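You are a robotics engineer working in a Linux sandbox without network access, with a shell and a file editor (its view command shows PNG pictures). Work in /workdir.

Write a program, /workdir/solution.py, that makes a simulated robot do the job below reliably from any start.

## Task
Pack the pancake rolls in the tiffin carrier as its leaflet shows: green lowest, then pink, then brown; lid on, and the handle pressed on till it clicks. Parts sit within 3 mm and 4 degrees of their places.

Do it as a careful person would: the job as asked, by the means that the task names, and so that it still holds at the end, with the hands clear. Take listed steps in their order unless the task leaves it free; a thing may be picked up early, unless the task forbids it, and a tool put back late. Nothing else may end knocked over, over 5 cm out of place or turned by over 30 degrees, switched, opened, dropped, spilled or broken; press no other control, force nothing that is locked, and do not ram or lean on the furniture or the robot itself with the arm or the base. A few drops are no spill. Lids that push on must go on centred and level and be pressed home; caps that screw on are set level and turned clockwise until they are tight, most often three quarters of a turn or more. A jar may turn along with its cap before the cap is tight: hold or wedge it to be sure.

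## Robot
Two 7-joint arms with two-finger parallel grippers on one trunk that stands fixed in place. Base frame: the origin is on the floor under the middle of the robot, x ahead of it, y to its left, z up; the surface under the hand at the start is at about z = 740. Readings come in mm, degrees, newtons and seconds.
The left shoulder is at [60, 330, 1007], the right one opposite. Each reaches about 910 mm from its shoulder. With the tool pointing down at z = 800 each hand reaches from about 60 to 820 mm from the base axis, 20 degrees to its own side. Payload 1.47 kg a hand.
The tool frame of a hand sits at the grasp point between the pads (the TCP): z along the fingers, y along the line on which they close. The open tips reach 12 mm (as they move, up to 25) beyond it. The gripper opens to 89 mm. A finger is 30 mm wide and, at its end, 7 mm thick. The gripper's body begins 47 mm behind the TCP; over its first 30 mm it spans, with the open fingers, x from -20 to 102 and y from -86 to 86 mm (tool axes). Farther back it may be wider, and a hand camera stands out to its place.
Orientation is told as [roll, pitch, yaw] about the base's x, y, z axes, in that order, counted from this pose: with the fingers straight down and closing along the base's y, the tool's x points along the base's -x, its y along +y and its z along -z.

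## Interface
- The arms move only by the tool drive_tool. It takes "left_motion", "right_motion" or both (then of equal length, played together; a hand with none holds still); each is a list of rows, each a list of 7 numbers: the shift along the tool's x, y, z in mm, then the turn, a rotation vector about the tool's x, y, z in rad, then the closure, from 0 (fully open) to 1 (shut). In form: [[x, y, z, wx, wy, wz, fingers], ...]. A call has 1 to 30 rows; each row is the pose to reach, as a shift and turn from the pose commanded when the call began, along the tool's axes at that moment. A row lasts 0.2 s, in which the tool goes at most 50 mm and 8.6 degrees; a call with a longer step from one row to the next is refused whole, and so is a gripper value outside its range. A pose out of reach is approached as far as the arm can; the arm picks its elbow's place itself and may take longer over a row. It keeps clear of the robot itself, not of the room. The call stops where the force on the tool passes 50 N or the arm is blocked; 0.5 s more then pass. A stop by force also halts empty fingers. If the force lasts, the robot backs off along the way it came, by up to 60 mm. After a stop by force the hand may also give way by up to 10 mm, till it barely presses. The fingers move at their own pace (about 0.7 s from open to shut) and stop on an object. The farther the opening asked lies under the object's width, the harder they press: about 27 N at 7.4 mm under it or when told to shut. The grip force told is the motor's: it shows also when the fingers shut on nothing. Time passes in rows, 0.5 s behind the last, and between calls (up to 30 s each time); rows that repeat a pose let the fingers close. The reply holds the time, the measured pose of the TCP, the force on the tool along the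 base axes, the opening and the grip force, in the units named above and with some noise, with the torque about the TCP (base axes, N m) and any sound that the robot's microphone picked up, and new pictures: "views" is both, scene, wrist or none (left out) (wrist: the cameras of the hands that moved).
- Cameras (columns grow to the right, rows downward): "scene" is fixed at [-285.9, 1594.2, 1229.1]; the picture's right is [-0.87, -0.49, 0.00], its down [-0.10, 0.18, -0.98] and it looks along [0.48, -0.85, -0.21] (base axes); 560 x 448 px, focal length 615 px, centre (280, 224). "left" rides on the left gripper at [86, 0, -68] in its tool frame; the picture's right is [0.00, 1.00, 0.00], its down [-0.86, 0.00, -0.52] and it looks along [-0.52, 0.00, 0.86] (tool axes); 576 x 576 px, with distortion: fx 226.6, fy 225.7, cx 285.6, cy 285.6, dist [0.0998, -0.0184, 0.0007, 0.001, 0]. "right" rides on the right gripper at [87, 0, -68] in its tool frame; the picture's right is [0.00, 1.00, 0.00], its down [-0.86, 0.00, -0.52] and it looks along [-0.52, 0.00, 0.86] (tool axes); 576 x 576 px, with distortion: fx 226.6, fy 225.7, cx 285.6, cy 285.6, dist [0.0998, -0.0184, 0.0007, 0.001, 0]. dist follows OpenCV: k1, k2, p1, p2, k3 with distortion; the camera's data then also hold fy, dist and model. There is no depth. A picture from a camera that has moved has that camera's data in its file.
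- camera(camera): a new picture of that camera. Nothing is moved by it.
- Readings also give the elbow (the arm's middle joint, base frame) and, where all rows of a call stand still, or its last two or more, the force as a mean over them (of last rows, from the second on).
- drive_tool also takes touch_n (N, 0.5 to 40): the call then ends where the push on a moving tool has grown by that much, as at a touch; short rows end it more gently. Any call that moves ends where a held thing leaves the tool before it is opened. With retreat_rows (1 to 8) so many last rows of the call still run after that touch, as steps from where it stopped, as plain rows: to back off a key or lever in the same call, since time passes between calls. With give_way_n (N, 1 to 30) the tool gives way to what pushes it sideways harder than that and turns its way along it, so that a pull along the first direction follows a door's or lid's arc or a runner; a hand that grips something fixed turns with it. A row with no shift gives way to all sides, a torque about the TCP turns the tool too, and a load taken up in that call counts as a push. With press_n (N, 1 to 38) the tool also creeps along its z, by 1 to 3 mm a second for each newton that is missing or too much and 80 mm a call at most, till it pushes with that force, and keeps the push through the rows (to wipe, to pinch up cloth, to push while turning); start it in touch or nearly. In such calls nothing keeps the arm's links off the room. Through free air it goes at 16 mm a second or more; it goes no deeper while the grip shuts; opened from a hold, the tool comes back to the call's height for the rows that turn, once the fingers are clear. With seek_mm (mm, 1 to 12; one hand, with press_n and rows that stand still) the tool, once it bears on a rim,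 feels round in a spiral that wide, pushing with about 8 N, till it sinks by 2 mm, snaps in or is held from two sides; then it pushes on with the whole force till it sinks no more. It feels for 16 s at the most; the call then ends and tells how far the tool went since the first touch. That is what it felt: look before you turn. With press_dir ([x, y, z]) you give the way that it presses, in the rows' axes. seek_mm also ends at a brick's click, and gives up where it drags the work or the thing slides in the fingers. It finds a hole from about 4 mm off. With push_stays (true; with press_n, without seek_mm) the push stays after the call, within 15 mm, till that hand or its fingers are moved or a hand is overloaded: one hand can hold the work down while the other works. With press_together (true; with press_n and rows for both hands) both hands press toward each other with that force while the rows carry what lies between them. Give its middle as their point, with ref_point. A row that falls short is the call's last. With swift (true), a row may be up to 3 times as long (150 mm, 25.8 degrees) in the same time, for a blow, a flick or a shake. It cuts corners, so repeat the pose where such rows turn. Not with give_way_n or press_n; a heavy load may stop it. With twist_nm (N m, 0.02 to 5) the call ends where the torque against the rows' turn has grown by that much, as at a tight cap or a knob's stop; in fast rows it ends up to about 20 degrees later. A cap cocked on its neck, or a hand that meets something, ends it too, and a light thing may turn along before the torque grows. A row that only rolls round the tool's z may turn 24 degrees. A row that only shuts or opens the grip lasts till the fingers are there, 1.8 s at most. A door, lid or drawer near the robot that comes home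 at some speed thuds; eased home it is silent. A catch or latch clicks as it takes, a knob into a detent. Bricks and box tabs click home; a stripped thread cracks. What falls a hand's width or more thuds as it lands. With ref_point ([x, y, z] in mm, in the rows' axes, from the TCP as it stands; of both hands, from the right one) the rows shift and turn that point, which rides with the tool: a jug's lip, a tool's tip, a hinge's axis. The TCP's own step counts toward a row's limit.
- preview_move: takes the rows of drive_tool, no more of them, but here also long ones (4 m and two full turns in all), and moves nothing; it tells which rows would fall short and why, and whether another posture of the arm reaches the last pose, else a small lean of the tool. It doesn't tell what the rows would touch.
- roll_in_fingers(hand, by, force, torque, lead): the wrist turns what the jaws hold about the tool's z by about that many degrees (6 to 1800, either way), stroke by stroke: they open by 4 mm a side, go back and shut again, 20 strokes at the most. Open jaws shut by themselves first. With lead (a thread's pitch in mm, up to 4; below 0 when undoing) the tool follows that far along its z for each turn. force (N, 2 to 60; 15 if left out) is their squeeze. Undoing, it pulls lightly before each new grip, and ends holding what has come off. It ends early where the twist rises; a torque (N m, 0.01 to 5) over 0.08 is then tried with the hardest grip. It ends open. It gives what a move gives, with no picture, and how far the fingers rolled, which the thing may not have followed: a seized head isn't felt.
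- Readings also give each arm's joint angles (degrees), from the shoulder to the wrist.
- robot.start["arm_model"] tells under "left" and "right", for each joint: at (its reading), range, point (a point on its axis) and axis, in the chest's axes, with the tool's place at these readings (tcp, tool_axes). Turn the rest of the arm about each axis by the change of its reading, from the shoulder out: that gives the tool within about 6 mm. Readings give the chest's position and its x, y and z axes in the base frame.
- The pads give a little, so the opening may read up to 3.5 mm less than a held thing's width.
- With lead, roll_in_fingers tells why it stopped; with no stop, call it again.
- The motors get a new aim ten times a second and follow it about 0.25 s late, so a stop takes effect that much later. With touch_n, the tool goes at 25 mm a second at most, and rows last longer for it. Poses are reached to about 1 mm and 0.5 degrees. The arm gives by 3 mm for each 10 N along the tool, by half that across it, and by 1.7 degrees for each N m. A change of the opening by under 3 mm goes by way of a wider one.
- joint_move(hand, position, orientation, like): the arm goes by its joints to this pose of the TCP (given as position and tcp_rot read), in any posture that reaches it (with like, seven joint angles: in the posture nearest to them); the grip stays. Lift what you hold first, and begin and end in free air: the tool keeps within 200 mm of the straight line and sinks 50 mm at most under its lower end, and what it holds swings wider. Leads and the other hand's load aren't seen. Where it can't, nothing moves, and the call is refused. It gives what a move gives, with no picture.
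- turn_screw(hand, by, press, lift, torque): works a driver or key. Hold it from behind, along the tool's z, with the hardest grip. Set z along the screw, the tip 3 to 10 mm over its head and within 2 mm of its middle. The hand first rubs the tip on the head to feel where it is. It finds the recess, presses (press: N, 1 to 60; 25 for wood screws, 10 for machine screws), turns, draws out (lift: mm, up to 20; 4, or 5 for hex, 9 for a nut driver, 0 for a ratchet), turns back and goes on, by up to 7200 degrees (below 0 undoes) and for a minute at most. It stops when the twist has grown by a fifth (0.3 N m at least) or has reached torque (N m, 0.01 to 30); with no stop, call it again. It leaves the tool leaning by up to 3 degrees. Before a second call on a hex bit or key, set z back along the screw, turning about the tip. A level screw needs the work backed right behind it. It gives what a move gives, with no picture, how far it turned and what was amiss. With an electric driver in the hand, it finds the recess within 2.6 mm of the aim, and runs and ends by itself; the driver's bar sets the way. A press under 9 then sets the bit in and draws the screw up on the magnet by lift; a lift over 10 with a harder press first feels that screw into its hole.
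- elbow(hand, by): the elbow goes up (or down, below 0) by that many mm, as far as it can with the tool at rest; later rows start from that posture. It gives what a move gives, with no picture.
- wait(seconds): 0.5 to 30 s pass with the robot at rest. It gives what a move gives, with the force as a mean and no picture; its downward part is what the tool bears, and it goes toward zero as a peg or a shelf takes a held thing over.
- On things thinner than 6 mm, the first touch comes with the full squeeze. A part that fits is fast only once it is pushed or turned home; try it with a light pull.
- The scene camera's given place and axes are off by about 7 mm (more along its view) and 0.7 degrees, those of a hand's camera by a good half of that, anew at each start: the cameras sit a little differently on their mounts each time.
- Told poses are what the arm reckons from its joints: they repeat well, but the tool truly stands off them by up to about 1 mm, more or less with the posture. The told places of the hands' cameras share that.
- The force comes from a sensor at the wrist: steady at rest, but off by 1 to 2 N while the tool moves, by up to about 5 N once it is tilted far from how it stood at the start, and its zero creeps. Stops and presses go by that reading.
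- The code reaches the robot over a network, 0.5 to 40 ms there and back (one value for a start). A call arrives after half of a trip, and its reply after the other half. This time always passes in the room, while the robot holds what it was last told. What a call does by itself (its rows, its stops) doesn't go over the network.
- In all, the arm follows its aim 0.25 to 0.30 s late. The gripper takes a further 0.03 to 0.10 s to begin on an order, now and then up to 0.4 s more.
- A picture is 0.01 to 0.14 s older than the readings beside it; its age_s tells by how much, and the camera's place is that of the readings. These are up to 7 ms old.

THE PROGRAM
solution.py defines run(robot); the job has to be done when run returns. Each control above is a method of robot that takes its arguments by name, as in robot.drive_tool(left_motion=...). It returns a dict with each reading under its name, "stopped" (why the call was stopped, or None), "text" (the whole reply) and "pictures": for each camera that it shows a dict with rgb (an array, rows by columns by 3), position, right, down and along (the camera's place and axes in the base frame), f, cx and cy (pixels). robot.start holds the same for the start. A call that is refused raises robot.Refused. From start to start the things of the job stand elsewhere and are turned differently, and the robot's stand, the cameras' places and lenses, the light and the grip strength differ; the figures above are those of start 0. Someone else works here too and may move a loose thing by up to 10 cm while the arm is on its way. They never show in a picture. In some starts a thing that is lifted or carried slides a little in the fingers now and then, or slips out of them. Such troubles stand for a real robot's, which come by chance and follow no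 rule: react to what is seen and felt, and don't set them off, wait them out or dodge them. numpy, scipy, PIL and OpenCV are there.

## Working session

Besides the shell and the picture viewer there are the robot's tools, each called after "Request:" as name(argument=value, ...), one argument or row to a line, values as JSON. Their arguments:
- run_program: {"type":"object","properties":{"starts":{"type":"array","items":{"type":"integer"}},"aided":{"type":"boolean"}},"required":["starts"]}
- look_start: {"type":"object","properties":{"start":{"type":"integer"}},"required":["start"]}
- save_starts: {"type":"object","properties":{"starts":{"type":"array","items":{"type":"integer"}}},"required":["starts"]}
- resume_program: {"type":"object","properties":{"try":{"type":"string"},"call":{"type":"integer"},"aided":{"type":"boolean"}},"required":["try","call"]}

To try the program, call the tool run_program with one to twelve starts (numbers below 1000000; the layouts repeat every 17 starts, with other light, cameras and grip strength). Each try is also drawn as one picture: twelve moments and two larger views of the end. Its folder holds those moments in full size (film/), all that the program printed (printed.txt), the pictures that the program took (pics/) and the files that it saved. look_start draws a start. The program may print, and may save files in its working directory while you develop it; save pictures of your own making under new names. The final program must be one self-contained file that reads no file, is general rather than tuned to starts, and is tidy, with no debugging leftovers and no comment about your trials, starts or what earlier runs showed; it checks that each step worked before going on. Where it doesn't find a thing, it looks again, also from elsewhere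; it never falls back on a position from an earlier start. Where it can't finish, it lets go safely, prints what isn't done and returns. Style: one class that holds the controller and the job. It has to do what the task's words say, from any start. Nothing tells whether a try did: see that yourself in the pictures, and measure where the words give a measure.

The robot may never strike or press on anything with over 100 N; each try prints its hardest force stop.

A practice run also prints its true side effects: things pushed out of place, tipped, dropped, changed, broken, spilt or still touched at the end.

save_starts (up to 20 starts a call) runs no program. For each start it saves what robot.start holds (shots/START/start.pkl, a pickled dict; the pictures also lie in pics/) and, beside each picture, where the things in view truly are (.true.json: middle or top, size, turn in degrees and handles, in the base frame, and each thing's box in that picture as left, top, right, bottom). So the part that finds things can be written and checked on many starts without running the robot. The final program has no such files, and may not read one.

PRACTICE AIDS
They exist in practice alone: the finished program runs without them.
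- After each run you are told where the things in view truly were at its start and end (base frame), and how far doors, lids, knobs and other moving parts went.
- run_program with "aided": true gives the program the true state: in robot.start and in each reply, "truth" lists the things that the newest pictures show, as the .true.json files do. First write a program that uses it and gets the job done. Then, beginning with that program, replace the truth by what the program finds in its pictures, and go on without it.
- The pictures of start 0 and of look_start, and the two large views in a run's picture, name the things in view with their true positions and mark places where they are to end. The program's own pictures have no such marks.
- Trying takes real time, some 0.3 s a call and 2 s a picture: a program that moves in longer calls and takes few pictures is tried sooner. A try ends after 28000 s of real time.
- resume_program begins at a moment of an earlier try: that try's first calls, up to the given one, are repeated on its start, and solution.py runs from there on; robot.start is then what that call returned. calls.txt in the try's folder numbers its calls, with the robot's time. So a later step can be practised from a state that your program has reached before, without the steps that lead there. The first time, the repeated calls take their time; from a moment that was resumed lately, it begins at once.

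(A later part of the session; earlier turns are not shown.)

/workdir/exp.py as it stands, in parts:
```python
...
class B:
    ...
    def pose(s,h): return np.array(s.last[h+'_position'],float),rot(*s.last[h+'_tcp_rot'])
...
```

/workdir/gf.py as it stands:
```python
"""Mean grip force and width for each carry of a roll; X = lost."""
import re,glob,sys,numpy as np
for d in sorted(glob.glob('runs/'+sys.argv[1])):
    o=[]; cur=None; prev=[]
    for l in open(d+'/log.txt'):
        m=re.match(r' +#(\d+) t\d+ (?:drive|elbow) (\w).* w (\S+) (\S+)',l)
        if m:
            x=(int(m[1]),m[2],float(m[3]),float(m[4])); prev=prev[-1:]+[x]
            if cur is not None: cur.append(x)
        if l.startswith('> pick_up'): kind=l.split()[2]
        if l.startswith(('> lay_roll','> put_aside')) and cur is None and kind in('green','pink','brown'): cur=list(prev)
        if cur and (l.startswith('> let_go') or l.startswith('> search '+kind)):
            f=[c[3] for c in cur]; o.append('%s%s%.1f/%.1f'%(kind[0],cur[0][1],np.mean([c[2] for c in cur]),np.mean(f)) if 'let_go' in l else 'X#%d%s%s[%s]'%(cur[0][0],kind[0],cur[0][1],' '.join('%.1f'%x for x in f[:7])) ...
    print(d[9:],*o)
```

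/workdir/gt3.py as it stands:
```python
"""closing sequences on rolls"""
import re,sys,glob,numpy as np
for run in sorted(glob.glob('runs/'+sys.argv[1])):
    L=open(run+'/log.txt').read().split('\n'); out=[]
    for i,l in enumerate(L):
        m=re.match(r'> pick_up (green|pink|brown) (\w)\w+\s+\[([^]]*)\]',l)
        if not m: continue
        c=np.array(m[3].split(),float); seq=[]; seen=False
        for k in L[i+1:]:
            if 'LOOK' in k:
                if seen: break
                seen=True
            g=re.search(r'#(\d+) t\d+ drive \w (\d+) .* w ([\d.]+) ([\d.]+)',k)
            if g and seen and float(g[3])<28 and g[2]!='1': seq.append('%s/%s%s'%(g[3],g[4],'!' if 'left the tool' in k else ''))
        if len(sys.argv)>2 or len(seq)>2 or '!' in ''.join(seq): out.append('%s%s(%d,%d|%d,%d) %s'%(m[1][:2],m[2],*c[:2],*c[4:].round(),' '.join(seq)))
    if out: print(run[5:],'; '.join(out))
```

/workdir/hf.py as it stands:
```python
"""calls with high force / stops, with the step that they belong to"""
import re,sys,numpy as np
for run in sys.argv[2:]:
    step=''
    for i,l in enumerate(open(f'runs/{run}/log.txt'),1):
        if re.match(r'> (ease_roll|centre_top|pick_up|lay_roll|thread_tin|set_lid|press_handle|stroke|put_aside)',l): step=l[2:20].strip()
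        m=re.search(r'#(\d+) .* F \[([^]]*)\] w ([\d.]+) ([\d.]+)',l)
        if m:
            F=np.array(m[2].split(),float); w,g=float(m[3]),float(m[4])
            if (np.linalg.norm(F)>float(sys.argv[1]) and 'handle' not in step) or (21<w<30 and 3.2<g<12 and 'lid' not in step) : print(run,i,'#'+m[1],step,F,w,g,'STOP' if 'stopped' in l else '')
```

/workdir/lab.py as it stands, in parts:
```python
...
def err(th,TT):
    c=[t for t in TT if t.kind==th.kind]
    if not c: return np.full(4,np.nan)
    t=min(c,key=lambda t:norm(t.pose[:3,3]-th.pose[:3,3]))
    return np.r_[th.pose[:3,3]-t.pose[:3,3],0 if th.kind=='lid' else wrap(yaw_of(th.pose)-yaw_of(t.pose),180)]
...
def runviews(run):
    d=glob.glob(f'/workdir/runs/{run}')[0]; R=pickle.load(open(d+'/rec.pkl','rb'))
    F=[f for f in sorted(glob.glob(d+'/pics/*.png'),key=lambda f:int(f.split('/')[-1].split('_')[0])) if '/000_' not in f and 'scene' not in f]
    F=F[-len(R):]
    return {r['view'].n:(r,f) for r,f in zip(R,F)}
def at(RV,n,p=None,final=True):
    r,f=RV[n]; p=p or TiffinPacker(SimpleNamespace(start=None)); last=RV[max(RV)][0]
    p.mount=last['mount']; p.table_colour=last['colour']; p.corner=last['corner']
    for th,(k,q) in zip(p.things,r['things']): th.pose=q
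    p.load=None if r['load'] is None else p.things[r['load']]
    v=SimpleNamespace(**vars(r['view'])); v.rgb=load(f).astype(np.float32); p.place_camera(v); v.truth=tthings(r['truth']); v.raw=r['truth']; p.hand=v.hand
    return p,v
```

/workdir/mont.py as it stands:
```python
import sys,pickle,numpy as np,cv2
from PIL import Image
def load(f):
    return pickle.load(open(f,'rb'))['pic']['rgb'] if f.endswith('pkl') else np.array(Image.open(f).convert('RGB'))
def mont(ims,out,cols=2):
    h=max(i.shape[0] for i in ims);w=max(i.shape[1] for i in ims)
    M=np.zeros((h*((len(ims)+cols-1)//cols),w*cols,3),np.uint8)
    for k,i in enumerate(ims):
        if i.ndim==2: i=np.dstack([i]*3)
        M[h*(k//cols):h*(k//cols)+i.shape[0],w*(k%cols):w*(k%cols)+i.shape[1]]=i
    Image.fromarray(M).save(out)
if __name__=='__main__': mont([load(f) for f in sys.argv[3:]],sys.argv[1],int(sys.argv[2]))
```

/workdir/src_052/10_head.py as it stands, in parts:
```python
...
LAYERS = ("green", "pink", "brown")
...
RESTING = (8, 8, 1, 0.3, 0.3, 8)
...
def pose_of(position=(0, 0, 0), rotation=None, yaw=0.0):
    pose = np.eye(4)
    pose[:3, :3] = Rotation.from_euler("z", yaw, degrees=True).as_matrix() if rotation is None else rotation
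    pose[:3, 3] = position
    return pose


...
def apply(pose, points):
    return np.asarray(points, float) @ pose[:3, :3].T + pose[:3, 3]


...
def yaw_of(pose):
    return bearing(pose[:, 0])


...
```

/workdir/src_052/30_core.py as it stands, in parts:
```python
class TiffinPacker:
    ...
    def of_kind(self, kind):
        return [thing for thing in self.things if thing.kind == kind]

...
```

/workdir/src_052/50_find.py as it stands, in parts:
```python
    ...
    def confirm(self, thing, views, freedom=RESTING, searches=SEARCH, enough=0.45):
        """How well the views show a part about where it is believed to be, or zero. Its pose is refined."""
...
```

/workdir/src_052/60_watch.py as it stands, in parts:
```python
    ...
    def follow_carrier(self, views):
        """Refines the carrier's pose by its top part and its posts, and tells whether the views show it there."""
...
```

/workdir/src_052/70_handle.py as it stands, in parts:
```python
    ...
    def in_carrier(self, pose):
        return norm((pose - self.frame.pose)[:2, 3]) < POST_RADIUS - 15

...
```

```bash
cd /workdir && python gt3.py 'runs/052_*' 2>&1 | tail -30 | cut -c1-220; python gf.py 'runs/052_*' 2>&1 | tail -20 | cut -c1-220; python hf.py 15 runs/052_* 2>&1 | cut -c1-200 | tail -40
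```

```text
Traceback (most recent call last):
  File "/workdir/hf.py", line 5, in <module>
    for i,l in enumerate(open(f'runs/{run}/log.txt'),1):
                         ~~~~^^^^^^^^^^^^^^^^^^^^^^^
FileNotFoundError: [Errno 2] No such file or directory: 'runs/runs/052_start101/log.txt'
```

```bash
cd /workdir && python fin2.py '052_*' 2>&1 | cut -c1-260;  python gt3.py '052_*' 2>&1 | tail -30 | cut -c1-220; python gf.py '052_*' 2>&1 | tail -20 | cut -c1-220; python hf.py 15 $(ls runs | grep ^052) 2>&1 | cut -c1-200 | tail -40
```

```text
052_start101 tins+lid/frame [1.  1.  2.2 2. ] /below [0.  1.4 1. ] rolls/frame [2.2 3.4 3.2] /tin [2.  2.5 1.8] 9 
052_start85 tins+lid/frame [0. 1. 1. 1.] /below [1. 0. 0.] rolls/frame [1.  2.2 2.1] /tin [1.  1.4 1.4] 9 
052_start86 tins+lid/frame [0.  1.  1.  1.4] /below [1. 2. 1.] rolls/frame [3.3 1.3 2.6] /tin [3.3 1.9 2. ] 9 [180]
052_start87 tins+lid/frame [0.  0.  1.4 1.4] /below [0.  1.4 0. ] rolls/frame [1.4 1.5 2. ] /tin [1.4 1.5 3. ] 9 
052_start88 tins+lid/frame [0. 0. 1. 0.] /below [0. 1. 1.] rolls/frame [1.6 1.5 1.5] /tin [1.6 1.5 1.6] 9 
052_start89 tins+lid/frame [1.  1.4 1.4 1. ] /below [1. 0. 1.] rolls/frame [2.3 2.7 3.3] /tin [2.5 1.2 2. ] 9 
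052_start90 tins+lid/frame [0. 1. 0. 0.] /below [1. 1. 0.] rolls/frame [1.2 2.  1.3] /tin [1.2 1.5 1.3] 9 
052_start91 tins+lid/frame [1.  1.4 1.  0. ] /below [1. 1. 1.] rolls/frame [2.3 2.2 1.4] /tin [1.5 1.5 1. ] 9 
052_start92 tins+lid/frame [0.  1.4 0.  1. ] /below [1.4 1.4 1. ] rolls/frame [1.8 2.2 1.8] /tin [1.8 1.2 1.8] 9 
052_start93 tins+lid/frame [1. 1. 2. 2.] /below [0. 3. 0.] rolls/frame [1.6 2.3 2.3] /tin [1.4 1.3 2. ] 9 
052_start94 tins+lid/frame [0.  1.4 0.  1. ] /below [1.4 1.4 1. ] rolls/frame [2.8 1.8 1. ] /tin [2.8 0.4 1. ] 9 
052_start95 tins+lid/frame [1. 1. 1. 0.] /below [0. 2. 1.] rolls/frame [1.3 1.4 2.1] /tin [1.4 1.4 1.3] 9 
052_start101 grl(664,-153|7,31) 26.9/0.0 24.5/1.0! 24.5/0.9 24.5/0.8! 24.5/1.0 24.5/0.9; grl(498,92|-15,25) 26.9/0.8 24.5/2.6 24.5/1.8; grl(582,94|-7,19) 26.9/0.0 25.2/1.6! 24.7/0.3 23.3/2.8 23.3/2.7; pil(560,-159|7,37) 
052_start85 grl(738,48|-15,25) 27.2/0.6 24.5/1.1! 24.5/0.9 24.5/0.7; grr(332,-114|15,25) 27.2/0.9 24.5/2.2 24.5/2.1; grl(475,94|-10,19) 25.9/0.1 24.5/0.1 23.6/1.4 23.6/1.5; grl(576,-119|0,10) 26.5/0.7 24.5/2.1 24.5/2.2; 
052_start86 grl(768,114|15,12) 27.2/0.1 24.8/2.3 24.8/1.8; grl(376,191|-15,25) 27.2/0.8 24.8/1.3 24.8/1.7; grr(558,-256|15,25) 26.7/0.1 24.8/1.8 24.8/1.6; grl(490,121|0,10) 26.7/0.7 24.4/1.4 24.4/2.3; pir(631,-57|-15,25)
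052_start87 grr(731,44|-15,25) 27.2/0.6 24.8/2.2 24.8/1.9; grr(452,-390|18,19) 26.8/1.1 24.8/2.5 24.8/2.1; grr(634,-150|0,10) 26.8/1.3 24.5/1.7 24.5/1.4; pir(549,-179|-15,25) 26.8/0.5 24.5/2.1 24.5/2.3; pir(606,-453|15,2
052_start88 grr(395,-176|-15,25) 27.3/0.4 24.8/1.4 24.8/1.5; grr(367,-356|15,25) 26.9/1.0 24.8/1.6 24.8/1.7; grl(448,99|0,10) 26.9/0.1 24.5/0.5! 24.5/1.2 24.5/1.2; pir(523,-134|-15,25) 26.2/0.7 24.5/1.8 24.5/1.6; pir(704
052_start89 brl(763,116|-15,12) 26.5/0.1 24.3/1.6 24.3/2.2; grl(598,-85|15,19) 27.3/0.0 24.3/1.9 24.3/2.4; grr(584,-218|-15,25) 27.3/0.6 24.3/1.9 24.0/1.8; grl(493,94|0,10) 26.7/0.9 24.0/2.3 24.0/2.7; pir(563,-289|-15,25
052_start90 grr(477,-191|15,25) 27.2/0.8 24.8/1.1 24.8/1.7; grr(628,-362|-15,31) 26.7/0.4 24.8/1.8 24.8/1.9; grl(563,-56|0,10) 26.7/0.7 24.8/1.8 24.8/1.7; pir(670,-204|-15,25) 26.7/0.7 24.8/1.9 24.8/1.7; pil(438,-2|15,25
052_start91 grr(517,-202|-15,25) 26.8/0.0 24.4/0.0 23.6/0.1 22.3/0.0; grr(555,-150|-15,25) 26.8/0.2 24.8/2.0 24.4/1.6!; grr(606,-254|15,25) 26.4/0.5 24.8/1.7 24.8/2.0; grr(649,-182|0,10) 26.8/1.6 24.4/2.0 24.4/2.0; pil(6
052_start92 grr(628,-133|-15,25) 26.6/0.2 24.8/1.9 24.8/2.5; grr(586,-389|15,25) 26.3/0.5 24.5/1.8 24.5/1.7; grl(507,105|0,10) 26.6/0.2 24.5/1.8 24.5/2.3; pir(794,-222|-18,25) 25.2/1.9 25.2/1.2 25.2/1.4; pir(368,-104|15,
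052_start93 grr(520,-242|-18,19) 26.4/0.4! 26.4/0.7 24.8/2.0 24.8/1.6; grr(374,-234|15,25) 26.4/0.5 24.3/2.4 24.8/2.4; grr(723,27|0,25) 26.4/0.1 24.3/1.6 24.3/2.1; pir(458,6|-15,25) 26.4/0.6 24.3/1.9 24.3/2.3; pir(630,-3
052_start94 grr(387,-157|-15,25) 26.8/0.1 24.8/1.7 24.8/1.5; grr(512,-295|15,25) 26.8/0.6 24.4/2.0 24.4/1.8; grr(642,-205|0,19) 26.8/1.5 24.4/2.2 24.4/2.1; pir(515,-168|-15,25) 26.4/0.6 24.4/2.7 24.4/2.2; pir(358,-252|15
052_start95 grr(672,-196|-15,25) 26.5/0.6 23.7/3.0 23.7/3.1; grr(563,-284|15,31) 26.5/0.6 24.4/1.4 24.4/1.9; grl(565,-105|0,10) 26.8/0.2 24.7/1.0 24.7/2.5; pir(678,-293|-15,25) 26.5/0.7 24.4/1.7 24.4/1.8; pir(464,-209|15
start101 gl24.5/0.9 gl24.5/2.2 gl23.3/2.6 pl25.2/0.8 pr25.2/1.7 pr24.7/1.6 bl24.5/1.0 br24.7/2.2 br24.7/0.9
start85 gl24.5/0.8 gr24.5/2.2 gl23.6/1.1 gl24.5/1.9 pr24.5/2.3 pr24.8/0.8 pr23.2/0.6 br24.4/2.3 bl24.5/2.4 br24.8/1.6
start86 gl24.8/1.6 gl24.8/1.5 gr24.8/1.6 gl24.4/1.8 pr24.8/1.9 pr24.8/1.6 X#279pr[1.8 2.2 0.0 0.1 0.0 0.1] pr24.5/1.7 pl24.8/1.6 X#405br[2.5 1.8 0.1 0.1 0.0 0.0] bl24.8/1.6 br24.8/1.6 bl24.8/1.6
start87 gr24.8/1.7 gr24.8/2.1 gr24.5/1.6 pr24.5/1.9 pr24.8/1.8 pl24.8/1.7 br24.8/1.5 bl24.8/1.7 br24.8/1.7
start88 gr24.8/1.6 gr24.8/1.6 gl24.5/1.0 pr24.5/1.9 pr24.5/2.2 pr24.5/2.1 br24.3/1.9 br24.5/2.2 br24.5/2.1
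start89 bl24.3/1.7 gl24.3/2.0 gr24.0/1.8 gl24.0/2.5 pr24.3/2.0 pr24.3/1.6 pr24.3/1.9 bl25.1/1.4 br24.8/2.2 bl24.3/2.1
start90 gr24.8/1.6 gr24.8/1.9 gl24.8/1.7 pr24.8/1.6 pl24.8/1.5 pr24.4/1.9 br24.8/1.7 br24.8/2.3 bl24.8/1.6
start91 gr24.5/1.6 gr24.5/1.8 gr24.4/1.9 pl24.4/1.8 pr24.5/1.6 pr24.5/1.8 br24.6/1.4 br24.5/1.5 bl24.0/2.2
start92 gr24.6/1.3 gr24.5/2.0 gl24.5/2.0 pr25.2/1.6 pr24.8/1.0 X#359pr[2.4 0.0 0.1 0.0 0.1] pr24.8/1.2 br24.8/1.8 bl25.0/1.9 bl24.8/1.6
start93 gr24.8/1.9 gr24.4/2.1 gr24.3/1.8 pr24.3/1.9 pr24.3/2.1 pr24.3/1.9 br24.3/1.9 br24.3/2.1 br24.0/2.2
start94 gr24.8/1.6 gr24.4/1.7 gr24.4/2.1 pr24.4/2.2 pr24.4/2.0 pr24.4/2.0 br24.4/2.2 br24.4/2.0 br24.4/2.2
start95 gr23.7/3.0 gr24.4/1.9 gl24.7/1.5 pr24.4/1.9 pr24.4/2.0 pl24.7/1.6 br24.5/1.0 br24.7/1.9 br24.4/2.0
052_start95 261 #141 lay_roll -1 [ 1.4  1.1 -1.8] 23.7 3.3 
```

```bash
cd /workdir && for s in 86 101 89 87; do echo "== $s"; grep -E 'LOOK|misfit|drift|> (ease|centre|lay_roll|thread|set_lid|press_h|complete)' runs/052_start$s/log.txt | awk '{ if ($2=="LOOK") { k=$0; sub(/^ *#[0-9]+ LOOK/,"",k); if (k!=last && k!=" ") {print; last=k} } else if ($1=="drift") {d=$0} else { if (d!="") {print d; d=""}; print } }' | cut -c1-330 > /tmp/o$s.txt; wc -l /tmp/o$s.txt; done; sed -n 1,60p /tmp/o86.txt
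```

```text
== 86
162 /tmp/o86.txt
== 101
199 /tmp/o101.txt
== 89
165 /tmp/o89.txt
== 87
142 /tmp/o87.txt
   #15 LOOK frame [652.0, 112.0] -96 
> complete tin 
   drift [0. 0. 0.]
> thread_tin 
   #111 LOOK frame [652.0, 112.0] -96 ti(1.8,2.2,958|1,0)
   #121 LOOK frame [652.0, 112.0] -96 ti(0.0,0.0,767|1,0)
   drift [-0.  -0.7  4.9]
   misfit tin 0.24 [-0.  -0.7  4.9]
> complete green 
   drift [ 0.2 -0.7  4.9]
> lay_roll -1 
   #147 LOOK frame [652.0, 112.0] -96 ti(0.0,0.0,767|1,0) gr(-29.3,0.9,811|0,1)
   #152 LOOK frame [652.0, 112.0] -96 gr(-41.1,-1.3,761|0,0) ti(0.0,0.0,767|1,0)
   drift [ 0.3 -0.6  4.9]
   misfit green 0.52 [-40.9  -1.1  16.2]
   misfit green 0.52 [-40.9  -1.1  16.2]
   misfit green 0.32 [-40.9  -1.1  16.2]
> lay_roll 1 
   #168 LOOK frame [652.0, 112.0] -96 gr(-41.1,-1.3,761|0,0) ti(0.0,0.0,767|1,0) gr(30.1,0.2,811|2,1)
   #173 LOOK frame [652.0, 112.0] -96 gr(44.2,0.6,761|2,0) gr(-41.1,-1.3,761|0,0) ti(0.0,0.0,767|1,0)
   drift [-0.  -0.8  4.9]
   misfit green 0.63 [-40.8  -1.5  16.9]
   misfit green 0.70 [43.7 -1.2 16.3]
   misfit green 0.63 [-40.8  -1.5  16.9]
   misfit green 0.46 [-40.8  -1.5  16.9]
   misfit green 0.70 [43.7 -1.2 16.3]
   misfit green 0.61 [43.7 -1.2 16.3]
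> lay_roll 0 
   #190 LOOK frame [652.0, 112.0] -96 gr(44.2,0.6,761|2,0) gr(-41.1,-1.3,761|0,0) ti(0.0,0.0,767|1,0) gr(1.0,0.1,812|0,0)
   #195 LOOK frame [652.0, 112.0] -96 gr(0.8,2.1,761|0,0) gr(44.2,0.6,761|2,0) gr(-41.1,-1.3,761|0,0) ti(0.0,0.0,767|1,0)
   drift [ 0.1 -0.5  4.9]
   misfit green 0.54 [-40.9  -1.2  16. ]
   misfit green 0.62 [ 1.4  1.2 16. ]
   misfit green 0.72 [43.9 -1.1 15.4]
   misfit green 0.54 [-40.9  -1.2  16. ]
   misfit green 0.40 [-40.9  -1.2  16. ]
   misfit green 0.62 [ 1.4  1.2 16. ]
   misfit green 0.71 [ 1.4  1.2 16. ]
   misfit green 0.72 [43.9 -1.1 15.4]
   misfit green 0.61 [43.9 -1.1 15.4]
> complete tin 
   drift [ 0.2 -0.6  4.9]
> thread_tin 
   #211 LOOK frame [652.0, 112.0] -96 gr(0.8,2.1,761|0,0) gr(44.2,0.6,761|2,0) gr(-41.1,-1.3,761|0,0) ti(0.0,0.0,767|1,0) ti(3.0,0.3,957|0,0)
   #220 LOOK frame [652.0, 112.0] -96 gr(0.8,2.1,761|0,0) gr(44.2,0.6,761|2,0) gr(-41.1,-1.3,761|0,0) ti(0.0,0.0,767|1,0) ti(-0.1,1.0,812|1,0)
   drift [ 0.1 -1.2 50.1]
   misfit tin 0.39 [-0.1  0.  45.2]
> complete pink 
   drift [ 0.1 -1.3 50.1]
> lay_roll -1 
   #246 LOOK frame [652.0, 112.0] -96 gr(0.8,2.1,761|0,0) gr(44.2,0.6,761|2,0) gr(-41.1,-1.3,761|0,0) ti(0.0,0.0,767|1,0) ti(-0.1,1.0,812|1,0) pi(-31.0,-1.3,855|0,1)
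   #251 LOOK frame [652.0, 112.0] -96 gr(0.8,2.1,761|0,0) gr(44.2,0.6,761|2,0) gr(-41.1,-1.3,761|0,0) ti(0.0,0.0,767|1,0) pi(-43.2,-0.5,806|2,0) ti(-0.1,1.0,812|1,0)
   drift [ 0.3 -1.2 50.1]
   misfit pink 0.58 [-43.1  -1.3  16.3]
   misfit pink 0.58 [-43.1  -1.3  16.3]
   misfit pink 0.48 [-43.1  -1.3  16.3]
> lay_roll 1 
   #265 LOOK frame [652.0, 112.0] -96 gr(0.8,2.1,761|0,0) gr(44.2,0.6,761|2,0) gr(-41.1,-1.3,761|0,0) ti(0.0,0.0,767|1,0) pi(-43.2,-0.5,806|2,0) ti(-0.1,1.0,812|1,0) pi(30.0,1.1,856|2,1)
   #270 LOOK frame [652.0, 112.0] -96 gr(0.8,2.1,761|0,0) gr(44.2,0.6,761|2,0) gr(-41.1,-1.3,761|0,0) ti(0.0,0.0,767|1,0) pi(-43.2,-0.5,806|2,0) pi(40.2,0.2,806|2,0) ti(-0.1,1.0,812|1,0)
   drift [ 0.3 -1.2 50.1]
```

```bash
cd /workdir && cat > gr.py <<'E'
import sys,re
f,col=sys.argv[1:3]; last=None
for l in open(f'/tmp/o{f}.txt'):
    if 'LOOK' in l:
        k=re.findall(r'frame \[.*?\] -?\d+',l)+re.findall(col[:2]+r'\([^)]*\)',l)+re.findall(r'ti\([^)]*\)',l)
        if k!=last: print(l.split()[0],*k)
        last=k
    elif l.startswith('>') and ('lay_roll' not in l) or 'misfit '+col in l: print(l.rstrip())
E
python gr.py 86 green | tail -32; echo; python gr.py 101 pink | awk '/complete pink/{p=1} p' | uniq | cut -c1-230
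```

```text
   misfit green 0.62 [ 1.4  1.2 16. ]
   misfit green 0.72 [43.9 -1.1 15.4]
   misfit green 0.54 [-40.9  -1.2  16. ]
   misfit green 0.40 [-40.9  -1.2  16. ]
   misfit green 0.62 [ 1.4  1.2 16. ]
   misfit green 0.71 [ 1.4  1.2 16. ]
   misfit green 0.72 [43.9 -1.1 15.4]
   misfit green 0.61 [43.9 -1.1 15.4]
> complete tin
> thread_tin
#211 frame [652.0, 112.0] -96 gr(0.8,2.1,761|0,0) gr(44.2,0.6,761|2,0) gr(-41.1,-1.3,761|0,0) ti(0.0,0.0,767|1,0) ti(3.0,0.3,957|0,0)
#220 frame [652.0, 112.0] -96 gr(0.8,2.1,761|0,0) gr(44.2,0.6,761|2,0) gr(-41.1,-1.3,761|0,0) ti(0.0,0.0,767|1,0) ti(-0.1,1.0,812|1,0)
> complete pink
> complete tin
> thread_tin
#380 frame [652.0, 112.0] -96 gr(0.8,2.1,761|0,0) gr(44.2,0.6,761|2,0) gr(-41.1,-1.3,761|0,0) ti(0.0,0.0,767|1,0) ti(-0.1,1.0,812|1,0) ti(1.1,-0.9,956|-1,1)
#390 frame [652.0, 112.0] -96 gr(0.8,2.1,761|0,0) gr(44.2,0.6,761|2,0) gr(-41.1,-1.3,761|0,0) ti(0.0,0.0,767|1,0) ti(-0.1,1.0,812|1,0) ti(1.1,-0.9,857|-1,0)
> complete brown
> centre_top
#454 frame [652.0, 112.0] -96 gr(1.8,2.2,761|0,0) gr(44.3,-0.4,761|1,0) gr(-41.1,-1.3,761|0,0) ti(0.0,0.0,767|0,0) ti(-0.1,1.0,812|1,0) ti(1.1,-0.9,857|-1,0)
#466 frame [652.0, 112.0] -96 gr(1.8,2.2,761|0,0) gr(44.3,-0.4,761|1,0) gr(-41.1,-1.3,761|0,0) ti(0.0,0.0,767|0,0) ti(-0.1,1.0,812|1,0) ti(1.0,0.1,857|-1,0)
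#478 frame [652.0, 112.0] -96 gr(1.8,2.2,761|0,0) gr(44.3,-0.4,761|1,0) gr(-41.1,-1.3,761|0,0) ti(0.0,0.0,767|0,0) ti(-0.1,1.0,812|1,0) ti(-0.9,-1.1,857|-1,0)
> centre_top
#544 frame [651.0, 112.0] -96 gr(1.7,3.2,761|0,0) gr(45.2,0.7,761|1,0) gr(-41.2,-0.3,761|0,0) ti(-0.1,1.0,767|0,0) ti(-0.2,2.0,812|0,0) ti(1.0,0.1,857|-2,0)
#556 frame [651.0, 112.0] -96 gr(1.7,3.2,761|0,0) gr(45.2,0.7,761|1,0) gr(-41.2,-0.3,761|0,0) ti(0.9,1.1,767|0,0) ti(-0.2,2.0,812|0,0) ti(0.0,0.0,857|-2,0)
> ease_roll brown 0 21
> complete lid
> set_lid
#634 frame [651.0, 112.0] -96 gr(1.7,3.2,761|0,0) gr(45.2,0.7,761|1,0) gr(-41.2,-0.3,761|0,0) ti(-0.1,1.0,767|0,0) ti(-0.2,2.0,812|0,0) ti(0.0,0.0,857|-2,0)
> complete handle
> press_handle
#666 frame [652.0, 112.0] -96 gr(1.8,2.2,761|0,0) gr(45.3,-0.3,761|1,0) gr(-41.1,-1.3,761|0,0) ti(0.0,0.0,767|0,0) ti(-0.1,1.0,812|0,0) ti(0.1,-1.0,857|-2,0)

> complete pink
#263 frame [744.0, 51.0] 178 pi(31.0,0.1,856|1,1) ti(1.0,0.0,767|-1,0) ti(1.0,0.0,812|1,0)
#268 frame [744.0, 51.0] 178 pi(42.0,0.5,806|1,0) ti(1.0,0.0,767|-1,0) ti(2.0,-0.9,812|1,0)
   misfit pink 0.80 [-39.7  -0.7  15.8]
   misfit pink 0.35 [-39.7  -0.7  15.8]
> ease_roll pink -1 21
#290 frame [744.0, 51.0] 178 pi(43.0,0.5,806|0,0) ti(1.0,0.0,767|-1,0) ti(2.0,-0.9,812|1,0)
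   misfit pink 0.60 [-40.2  -0.4  16.7]
   misfit pink 0.17 [-40.2  -0.4  16.7]
> centre_top
#305 frame [744.0, 51.0] 178 pi(42.0,0.5,806|1,0) ti(1.0,-1.0,767|-1,0) ti(1.0,-1.0,812|1,0)
   misfit pink 0.57 [-40.3  -0.4  16.1]
   misfit pink 0.48 [-40.3  -0.4  16.1]
#328 frame [744.0, 51.0] 178 pi(42.0,0.5,806|1,0) pi(-27.9,-4.0,856|1,1) ti(1.0,-1.0,767|-1,0) ti(1.0,-1.0,812|1,0)
#333 frame [744.0, 51.0] 178 pi(42.0,0.5,806|1,0) pi(-38.9,-2.4,806|2,0) ti(1.0,-1.0,767|-1,0) ti(1.0,-1.0,812|1,0)
   misfit pink 0.46 [-40.8   0.6  14.6]
   misfit pink 0.82 [39.7  0.8 17.1]
   misfit pink 0.46 [-40.8   0.6  14.6]
   misfit pink 0.15 [-40.8   0.6  14.6]
   misfit pink 0.82 [39.7  0.8 17.1]
   misfit pink 1.16 [39.7  0.8 17.1]
> ease_roll pink 1 21
#366 frame [744.0, 51.0] 178 pi(42.0,0.5,806|1,0) pi(-38.0,-1.3,806|2,0) ti(1.0,0.0,767|-1,0) ti(1.0,-1.0,812|1,0)
   misfit pink 0.97 [39.1 -0.1 19. ]
   misfit pink 1.40 [39.1 -0.1 19. ]
#395 frame [744.0, 51.0] 178 pi(41.0,0.4,806|1,0) pi(-43.0,-0.5,806|1,0) ti(1.0,0.0,767|-1,0) ti(1.0,-1.0,812|1,0)
   misfit pink 0.58 [43.6 -0.6 19. ]
   misfit pink 0.12 [43.6 -0.6 19. ]
> centre_top
#414 frame [744.0, 51.0] 178 pi(40.0,1.4,806|1,0) pi(-44.0,0.5,806|1,0) ti(1.0,0.0,767|-1,0) ti(-1.0,-0.0,812|1,0)
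#426 frame [744.0, 51.0] 178 pi(41.0,1.4,806|1,0) pi(-43.0,-0.5,806|2,0) ti(1.0,0.0,767|-1,0) ti(0.0,0.0,812|1,0)
   misfit pink 0.71 [-40.3  -1.3  14.6]
   misfit pink 0.47 [43.3 -0.7 17. ]
   misfit pink 0.71 [-40.3  -1.3  14.6]
   misfit pink 0.81 [-40.3  -1.3  14.6]
> ease_roll pink -1 18
#456 frame [744.0, 51.0] 178 pi(45.0,0.6,806|1,0) pi(-42.0,-0.5,806|2,0) ti(1.0,0.0,767|-1,0) ti(1.0,-1.0,812|1,0)
   misfit pink 0.31 [-42.9   0.2  16.6]
   misfit pink 0.37 [-42.9   0.2  16.6]
   misfit pink 0.30 [-42.9   0.1  16.9]
   misfit pink 0.46 [43.2 -0.6 19. ]
   misfit pink 0.34 [43.2 -0.6 19. ]
#478 frame [744.0, 51.0] 178 pi(45.0,0.6,806|1,0) pi(-42.0,-0.5,806|2,0) pi(3.1,-2.9,857|1,1) ti(1.0,0.0,767|-1,0) ti(1.0,-1.0,812|1,0)
#483 frame [744.0, 51.0] 178 pi(45.0,0.6,806|1,0) pi(-42.0,-0.5,806|2,0) pi(2.0,-0.9,806|3,0) ti(1.0,0.0,767|-1,0) ti(1.0,-1.0,812|1,0)
   misfit pink 0.64 [-43.7   0.9  14.6]
   misfit pink 0.49 [-0.2  1.2 15.6]
   misfit pink 0.51 [43.5 -0.5 16.6]
   misfit pink 0.49 [-0.2  1.2 15.6]
   misfit pink 0.51 [43.5 -0.5 16.6]
   misfit pink 0.39 [43.5 -0.5 16.6]
> complete tin
> thread_tin
#503 frame [744.0, 51.0] 178 pi(45.0,0.6,806|1,0) pi(-42.0,-0.5,806|2,0) pi(2.0,-0.9,806|3,0) ti(1.0,0.0,767|-1,0) ti(1.0,-1.0,812|1,0) ti(0.1,-2.0,958|0,0)
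#512 frame [744.0, 51.0] 178 pi(45.0,0.6,806|1,0) pi(-42.0,-0.5,806|2,0) pi(2.0,-0.9,806|3,0) ti(1.0,-1.0,767|-1,0) ti(1.0,-1.0,812|1,0) ti(0.1,-2.0,857|0,0)
> complete brown
> centre_top
#526 frame [744.0, 51.0] 178 pi(45.0,0.6,806|1,0) pi(-42.0,-0.5,806|2,0) pi(2.0,-0.9,806|3,0) ti(1.0,-1.0,767|-1,0) ti(1.0,-1.0,812|1,0) ti(1.0,-1.0,857|-1,0)
#559 frame [744.0, 51.0] 178 pi(45.0,0.6,806|1,0) pi(-42.0,-0.5,806|2,0) pi(2.0,-0.9,806|3,0) ti(1.0,-1.0,767|-1,0) ti(1.0,-1.0,812|1,0) ti(2.0,-0.9,857|-1,0)
> centre_top
#577 frame [744.0, 52.0] 178 pi(45.0,1.6,806|2,0) pi(-42.0,0.5,806|2,0) pi(2.0,0.1,806|3,0) ti(1.0,0.0,767|-1,0) ti(1.0,0.0,812|1,0) ti(-0.0,1.0,857|0,0)
> ease_roll brown -1 21
#613 frame [744.0, 52.0] 178 pi(45.0,1.6,806|1,0) pi(-42.0,0.5,806|2,0) pi(2.0,0.1,806|3,0) ti(1.0,0.0,767|-1,0) ti(1.0,0.0,812|1,0) ti(2.0,1.1,857|0,0)
> complete lid
> set_lid
> complete handle
> press_handle
```

```bash
cd /workdir && python gr.py 89 brown | awk '/complete brown/{p=1} p' | uniq | cut -c1-230 | tail -28; echo; python gr.py 87 brown | awk '/complete brown/{p=1} p' | uniq | cut -c1-230 | tail -22; echo;  python gr.py 101 brown | awk '/complete brown/{p=1} p' | uniq | cut -c1-230 | tail -22
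```

```text
   misfit brown 0.49 [-40.6  -0.4  16.6]
   misfit brown 0.24 [-40.6  -0.4  16.6]
   misfit brown 0.40 [40.8 -0.3 16.4]
   misfit brown 0.66 [40.8 -0.3 16.4]
#501 frame [654.0, 120.0] -91 br(42.0,0.7,851|-1,0) br(-39.0,1.3,851|0,0) br(2.0,2.0,902|0,0) ti(1.0,0.0,767|-1,0) ti(1.0,1.0,812|1,0) ti(1.0,1.0,857|0,0)
#506 frame [654.0, 120.0] -91 br(43.0,0.8,851|-1,0) br(2.0,2.0,851|0,0) br(-39.0,1.3,851|0,0) ti(1.0,0.0,767|-1,0) ti(1.0,1.0,812|1,0) ti(1.0,1.0,857|0,0)
   misfit brown 0.56 [-1.2 -1.2 16.2]
   misfit brown 0.15 [-41.8  -0.4  16.1]
   misfit brown 0.59 [40.3 -0.6 15.8]
   misfit brown 0.56 [-1.2 -1.2 16.2]
   misfit brown 0.91 [-1.2 -1.2 16.2]
> ease_roll brown 0 21
#528 frame [654.0, 120.0] -91 br(43.0,0.8,851|-1,0) br(1.0,0.0,851|0,0) br(-39.0,1.3,851|0,0) ti(1.0,0.0,767|-1,0) ti(1.0,1.0,812|1,0) ti(1.0,1.0,857|0,0)
   misfit brown 0.28 [-0.5  0.3 16.4]
   misfit brown 0.43 [-0.5  0.3 16.4]
   misfit brown 0.57 [-0.1  0.2 16.3]
   misfit brown 0.13 [-41.9  -0.4  16.2]
   misfit brown 0.42 [40.8 -0.4 15.9]
   misfit brown 0.57 [-0.1  0.2 16.3]
   misfit brown 0.13 [-41.9  -0.4  16.2]
   misfit brown 0.34 [-41.9  -0.4  16.2]
   misfit brown 0.42 [40.8 -0.4 15.9]
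   misfit brown 0.74 [40.8 -0.4 15.9]
> complete lid
> set_lid
> complete handle
> press_handle
#589 frame [654.0, 120.0] -91 br(43.0,0.8,851|-1,0) br(1.0,1.0,851|0,0) br(-39.0,1.3,851|0,0) ti(1.0,0.0,767|-1,0) ti(1.0,1.0,812|1,0) ti(1.0,1.0,857|0,0)

#406 frame [587.0, 65.0] 87 br(42.1,-0.8,851|-1,0) br(-40.0,-0.1,851|1,0) ti(0.0,0.0,767|0,0) ti(0.0,0.0,812|1,0) ti(-0.1,1.0,857|0,0)
   misfit brown 0.73 [40.   1.  15.8]
   misfit brown 0.42 [-42.1   1.3  14.3]
   misfit brown 0.73 [40.   1.  15.8]
   misfit brown 0.66 [40.   1.  15.8]
   misfit brown 0.42 [-42.1   1.3  14.3]
   misfit brown 0.23 [-42.1   1.3  14.3]
#432 frame [587.0, 65.0] 87 br(42.1,-0.8,851|-1,0) br(-40.0,-0.1,851|1,0) br(-0.1,1.0,903|0,1) ti(0.0,0.0,767|0,0) ti(0.0,0.0,812|1,0) ti(-0.1,1.0,857|0,0)
#437 frame [587.0, 65.0] 87 br(42.2,-1.8,851|-1,0) br(-41.0,-0.1,851|0,0) br(2.0,0.1,851|-1,0) ti(0.0,0.0,767|0,0) ti(0.0,0.0,812|1,0) ti(0.9,1.1,857|0,0)
   misfit brown 0.32 [-0.9  0.3 16.9]
   misfit brown 0.59 [40.6  1.1 18.8]
   misfit brown 0.68 [-41.3   1.9  17.4]
   misfit brown 0.32 [-0.9  0.3 16.9]
   misfit brown 0.61 [-0.9  0.3 16.9]
   misfit brown 0.59 [40.6  1.1 18.8]
   misfit brown 0.79 [40.6  1.1 18.8]
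   misfit brown 0.68 [-41.3   1.9  17.4]
   misfit brown 0.46 [-41.3   1.9  17.4]
> complete lid
> set_lid
> complete handle
> press_handle

#643 frame [744.0, 52.0] 178 br(43.0,-0.5,851|-1,0) br(-39.0,0.6,851|1,0) ti(1.0,0.0,767|-1,0) ti(1.0,0.0,812|1,0) ti(2.0,1.1,857|0,0)
   misfit brown 0.26 [41.5  0.2 15.8]
   misfit brown 0.63 [-41.8   1.9  13.9]
   misfit brown 0.26 [41.5  0.2 15.8]
   misfit brown 0.31 [41.5  0.2 15.8]
   misfit brown 0.63 [-41.8   1.9  13.9]
   misfit brown 0.53 [-41.8   1.9  13.9]
#670 frame [744.0, 52.0] 178 br(43.0,-0.5,851|-1,0) br(-39.0,0.6,851|1,0) br(2.0,0.1,901|0,2) ti(1.0,0.0,767|-1,0) ti(1.0,0.0,812|1,0) ti(2.0,1.1,857|0,0)
#677 frame [744.0, 52.0] 178 br(3.0,1.1,851|0,0) br(43.0,-0.5,851|-1,0) br(-39.0,0.6,851|1,0) ti(1.0,0.0,767|-1,0) ti(1.0,0.0,812|1,0) ti(2.0,1.1,857|0,0)
   misfit brown 0.26 [41.3  0.2 15.9]
   misfit brown 0.62 [-1.8 -0.3 15.9]
   misfit brown 0.65 [-41.9   1.9  14. ]
   misfit brown 0.26 [41.3  0.2 15.9]
   misfit brown 0.33 [41.3  0.2 15.9]
   misfit brown 0.62 [-1.8 -0.3 15.9]
   misfit brown 0.75 [-1.8 -0.3 15.9]
   misfit brown 0.65 [-41.9   1.9  14. ]
   misfit brown 0.54 [-41.9   1.9  14. ]
> complete lid
> set_lid
> complete handle
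> press_handle
```

```bash
cd /workdir && cat lab.py; ls runs/052_start86 runs/052_start86/pics | head -20; nproc
```

```text
import glob,pickle,json,sys
from mont import mont,load
exec(''.join(open(f).read() for f in sorted(glob.glob('/workdir/src/*.py'))))
np.set_printoptions(precision=2,suppress=True,linewidth=170)
def truth(s):
    T={}
    for c in ['scene','left','right']:
        for t in json.load(open(f'/workdir/shots/{s%17}/pics/000_{c}.true.json'))['things']: T[(t['name'],tuple(t['centre']))]=t
    return list(T.values())
def surveys():
    for f in sorted(glob.glob('/workdir/runs/*/survey.pkl')):
        V=pickle.load(open(f,'rb'))
        for v in V: v.rgb=v.rgb.astype(np.float32); v.free=v.free.astype(np.float32)
        yield int(f.split('start')[1].split('/')[0]),V
def startviews(s):
    d=pickle.load(open(f'/workdir/shots/{s}/start.pkl','rb')); out=[]
    p=TiffinPacker(SimpleNamespace(start=d,camera=lambda camera:d))
    for p.hand in SIDE: out.append(p.look())
    return out
NAME={'carrier frame':'frame','enamel tin':'tin','enamel lid':'lid','carrier handle':'handle','green pancake roll':'green','pink pancake roll':'pink','brown pancake roll':'brown','white parts tray':'white tray','red parts tray':'red tray','carrier leaflet':'leaflet'}
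def tthings(T):
    out=[]
    for t in T:
        k=NAME.get(t['name'])
        if k: out.append(SimpleNamespace(kind=k,pose=pose_of([*t['centre'][:2],t['centre'][2] if k in LAYERS else t['foot_top_z'][0]],yaw=t['yaw']),tilt=t['tilt']))
    return out
def err(th,TT):
    c=[t for t in TT if t.kind==th.kind]
    if not c: return np.full(4,np.nan)
    t=min(c,key=lambda t:norm(t.pose[:3,3]-th.pose[:3,3]))
    return np.r_[th.pose[:3,3]-t.pose[:3,3],0 if th.kind=='lid' else wrap(yaw_of(th.pose)-yaw_of(t.pose),180)]
def draw(p,view,things,k=2):
    im=cv2.resize(np.clip(view.rgb*1.3,0,255).astype(np.uint8),None,fx=k,fy=k,interpolation=cv2.INTER_CUBIC)
    for th in things:
        e=p.outline(th,view); sh=p.visible(e[0],view,th)
        for q in project(view,e[0][sh]): cv2.circle(im,tuple((((q+.5)*k-.5)*8).round().astype(int)),6,(255,255,0),-1,cv2.LINE_AA,3)
    return im
def packer0():
    s,V=next(surveys()); p=TiffinPacker(SimpleNamespace(start=None))
    for p.hand in SIDE:
        vs=[v for v in V if v.hand==p.hand]; p.learn_table_colour(vs); p.mount[p.hand]=inv(vs[0].told)@vs[0].camera
    return p
def oldview(p,f,hand):
    d=pickle.load(open('/workdir/runs/'+f+'.pkl','rb')); p.hand=hand
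    p.state={hand+'_position':d['pose'][0],hand+'_tcp_rot':Rotation.from_matrix(d['pose'][1]@FINGERS_DOWN).as_euler('xyz',degrees=True),hand+'_grip_width':d.get('w') or 89}
    p.robot=SimpleNamespace(camera=lambda camera:{'pictures':{hand:d['pic']},**p.state,'text':''})
    v=p.look(); v.truth=tthings(d['truth'] or []); return v
def rect(v,pose,ua,va,ur,vr,k=5,w=0):
    U,W=np.meshgrid(np.arange(ur[0],ur[1],1/k),np.arange(vr[1],vr[0],-1/k))
    P=np.full(U.shape+(3,),float(w)); P[...,ua]=U; P[...,va]=W
    px=project(v,apply(pose,P)).astype(np.float32)
    im=np.clip(cv2.remap(v.rgb,px,None,cv2.INTER_CUBIC),0,255).astype(np.uint8)
    for u in range(-200,200,10):
        for q in range(-200,200,10):
            cv2.circle(im,(int((u-ur[0])*k),int((vr[1]-q)*k)),2 if u%50==0 or q%50==0 else 1,(0,0,255) if u and q else (255,255,0),-1)
    return im
def runviews(run):
    d=glob.glob(f'/workdir/runs/{run}')[0]; R=pickle.load(open(d+'/rec.pkl','rb'))
    F=[f for f in sorted(glob.glob(d+'/pics/*.png'),key=lambda f:int(f.split('/')[-1].split('_')[0])) if '/000_' not in f and 'scene' not in f]
    F=F[-len(R):]
    return {r['view'].n:(r,f) for r,f in zip(R,F)}
def at(RV,n,p=None,final=True):
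    r,f=RV[n]; p=p or TiffinPacker(SimpleNamespace(start=None)); last=RV[max(RV)][0]
    p.mount=last['mount']; p.table_colour=last['colour']; p.corner=last['corner']
    for th,(k,q) in zip(p.things,r['things']): th.pose=q
    p.load=None if r['load'] is None else p.things[r['load']]
    v=SimpleNamespace(**vars(r['view'])); v.rgb=load(f).astype(np.float32); p.place_camera(v); v.truth=tthings(r['truth']); v.raw=r['truth']; p.hand=v.hand
    return p,v
runs/052_start86:
calls.txt
film
film.png
log.txt
pics
printed.txt
rec.pkl
solution.py

runs/052_start86/pics:
000_left.json
000_left.png
000_right.json
000_right.png
000_scene.json
000_scene.png
018_right.json
018_right.png
023_right.json
2
```

```bash
cd /workdir && cat > zfix.py <<'E'
from lab import *
import re
out=[]
for run in sys.argv[2:]:
    RV=runviews(run); L=open(f'runs/{run}/log.txt').read().splitlines(); ns=set(); n=None
    for l in L:
        m=re.match(r'\s+#(\d+) LOOK',l)
        if m: n=int(m.group(1))
        if re.match(r'\s+misfit (green|pink|brown)',l): ns.add(n)
    for n in sorted(ns):
        p,v=at(RV,n)
        tins=sorted([t for t in p.of_kind('tin') if p.in_carrier(t.pose)],key=lambda t:t.pose[2,3]); p.stack=[p.frame]+tins
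        if not p.follow_carrier([v]): continue
        top=tins[-1]; col=LAYERS[len(tins)-1]; R=top.pose[:2,:2]
        et=err(top,v.truth); ef=err(p.frame,v.truth)
        for r in p.of_kind(col):
            if r.pose is None or not p.in_carrier(r.pose): continue
            b=r.pose; row=[]
            for fr,reset in ((RESTING,0),(RESTING,1),((8,8,.05,.05,.05,8),1)):
                r.pose=pose_of([*b[:2,3],top.pose[2,3]+16],yaw=yaw_of(b)) if reset else b
                s=p.confirm(r,[v],fr); e=err(r,v.truth)
                row.append([*((e-et)[:2]@R),*((e-ef)[:2]@R),e[3]-et[3],s,r.pose[2,3]-top.pose[2,3],apply(inv(top.pose),r.pose[:3,3])[0],*apply(inv(top.pose),v.camera[:3,3]),len(tins),*((et-ef)[:2]@R),top.pose[2,3]-700-45*len(tins)])
            out.append(row)
pickle.dump(np.array(out),open(sys.argv[1],'wb'))
E
export OMP_NUM_THREADS=1 OPENBLAS_NUM_THREADS=1; R=($(ls runs | grep ^052)); time (timeout 170 python zfix.py /tmp/z1.pkl ${R[@]:0:6} & timeout 170 python zfix.py /tmp/z2.pkl ${R[@]:6:6}; wait); python - <<'E'
import pickle,numpy as np
np.set_printoptions(precision=2,suppress=True,linewidth=170)
A=np.vstack([pickle.load(open(f'/tmp/z{i}.pkl','rb')) for i in (1,2)]); A=A[~np.isnan(A).any((1,2))]; print(A.shape)
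for k in range(3):
    print(k,'rms',np.sqrt((A[:,k,:5]**2).mean(0)),'max',abs(A[:,k,:5]).max(0),'sup',A[:,k,5].mean(),A[:,k,5].min(),'z',A[:,k,6].mean(),A[:,k,6].std())
    o=abs(A[:,k,7])>20; print('   outward bias',(A[o,k,0]*np.sign(A[o,k,7])).mean())
    X=np.c_[np.ones(len(A)),A[:,k,7]/42,A[:,k,8]/100,A[:,k,9]/100]
    for c in range(4):
        w=np.linalg.lstsq(X,A[:,k,c],rcond=None)[0]; print('   ',c,w,(A[:,k,c]-X@w).std().round(2))
print('tin-frame',np.sqrt((A[:,0,12:14]**2).mean(0)),'tin z',A[:,0,14].mean(),A[:,0,14].std(), 'cam',A[:,0,8:11].std(0),A[:,0,10].mean())
E
```

```text
(358, 3, 15)
0 rms [0.67 0.63 0.74 0.71 0.87] max [4.05 2.36 3.79 3.03 8.25] sup 0.8697769261438754 0.0 z 16.01389916581998 0.8049244245354931
   outward bias 0.004005174711846823
    0 [-0.03  0.01 -1.11 -0.08] 0.65
    1 [-0.18 -0.01 -0.61 -0.48] 0.6
    2 [ 0.11  0.01 -0.82 -0.17] 0.72
    3 [-0.15 -0.01 -0.79  0.64] 0.68
1 rms [0.63 0.6  0.72 0.67 0.87] max [4.05 1.44 3.78 1.91 8.23] sup 0.8736305490718873 0.47862759232521057 z 16.07720217363347 0.06751253849355916
   outward bias -0.021560943503152942
    0 [-0.02 -0.02 -0.96 -0.14] 0.62
    1 [-0.18  0.01 -0.48 -0.45] 0.56
    2 [ 0.12 -0.02 -0.67 -0.23] 0.7
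    3 [-0.15  0.   -0.67  0.67] 0.64
2 rms [0.64 0.61 0.72 0.68 0.9 ] max [4.05 1.67 3.79 2.4  8.24] sup 0.8718458914390489 0.47797849774360657 z 16.000189402738144 0.0001659481195222066
   outward bias -0.006278734732434549
    0 [-0.01  0.   -1.01 -0.13] 0.63
    1 [-0.18  0.01 -0.51 -0.5 ] 0.57
    2 [ 0.12  0.   -0.72 -0.22] 0.7
    3 [-0.15  0.   -0.7   0.62] 0.66
tin-frame [0.52 0.48] tin z 0.12360915497420492 0.8301121233280481 cam [14.01 15.74 37.12] 272.07079425989974
real	1m35.490s
user	2m39.931s
sys	0m0.250s
```

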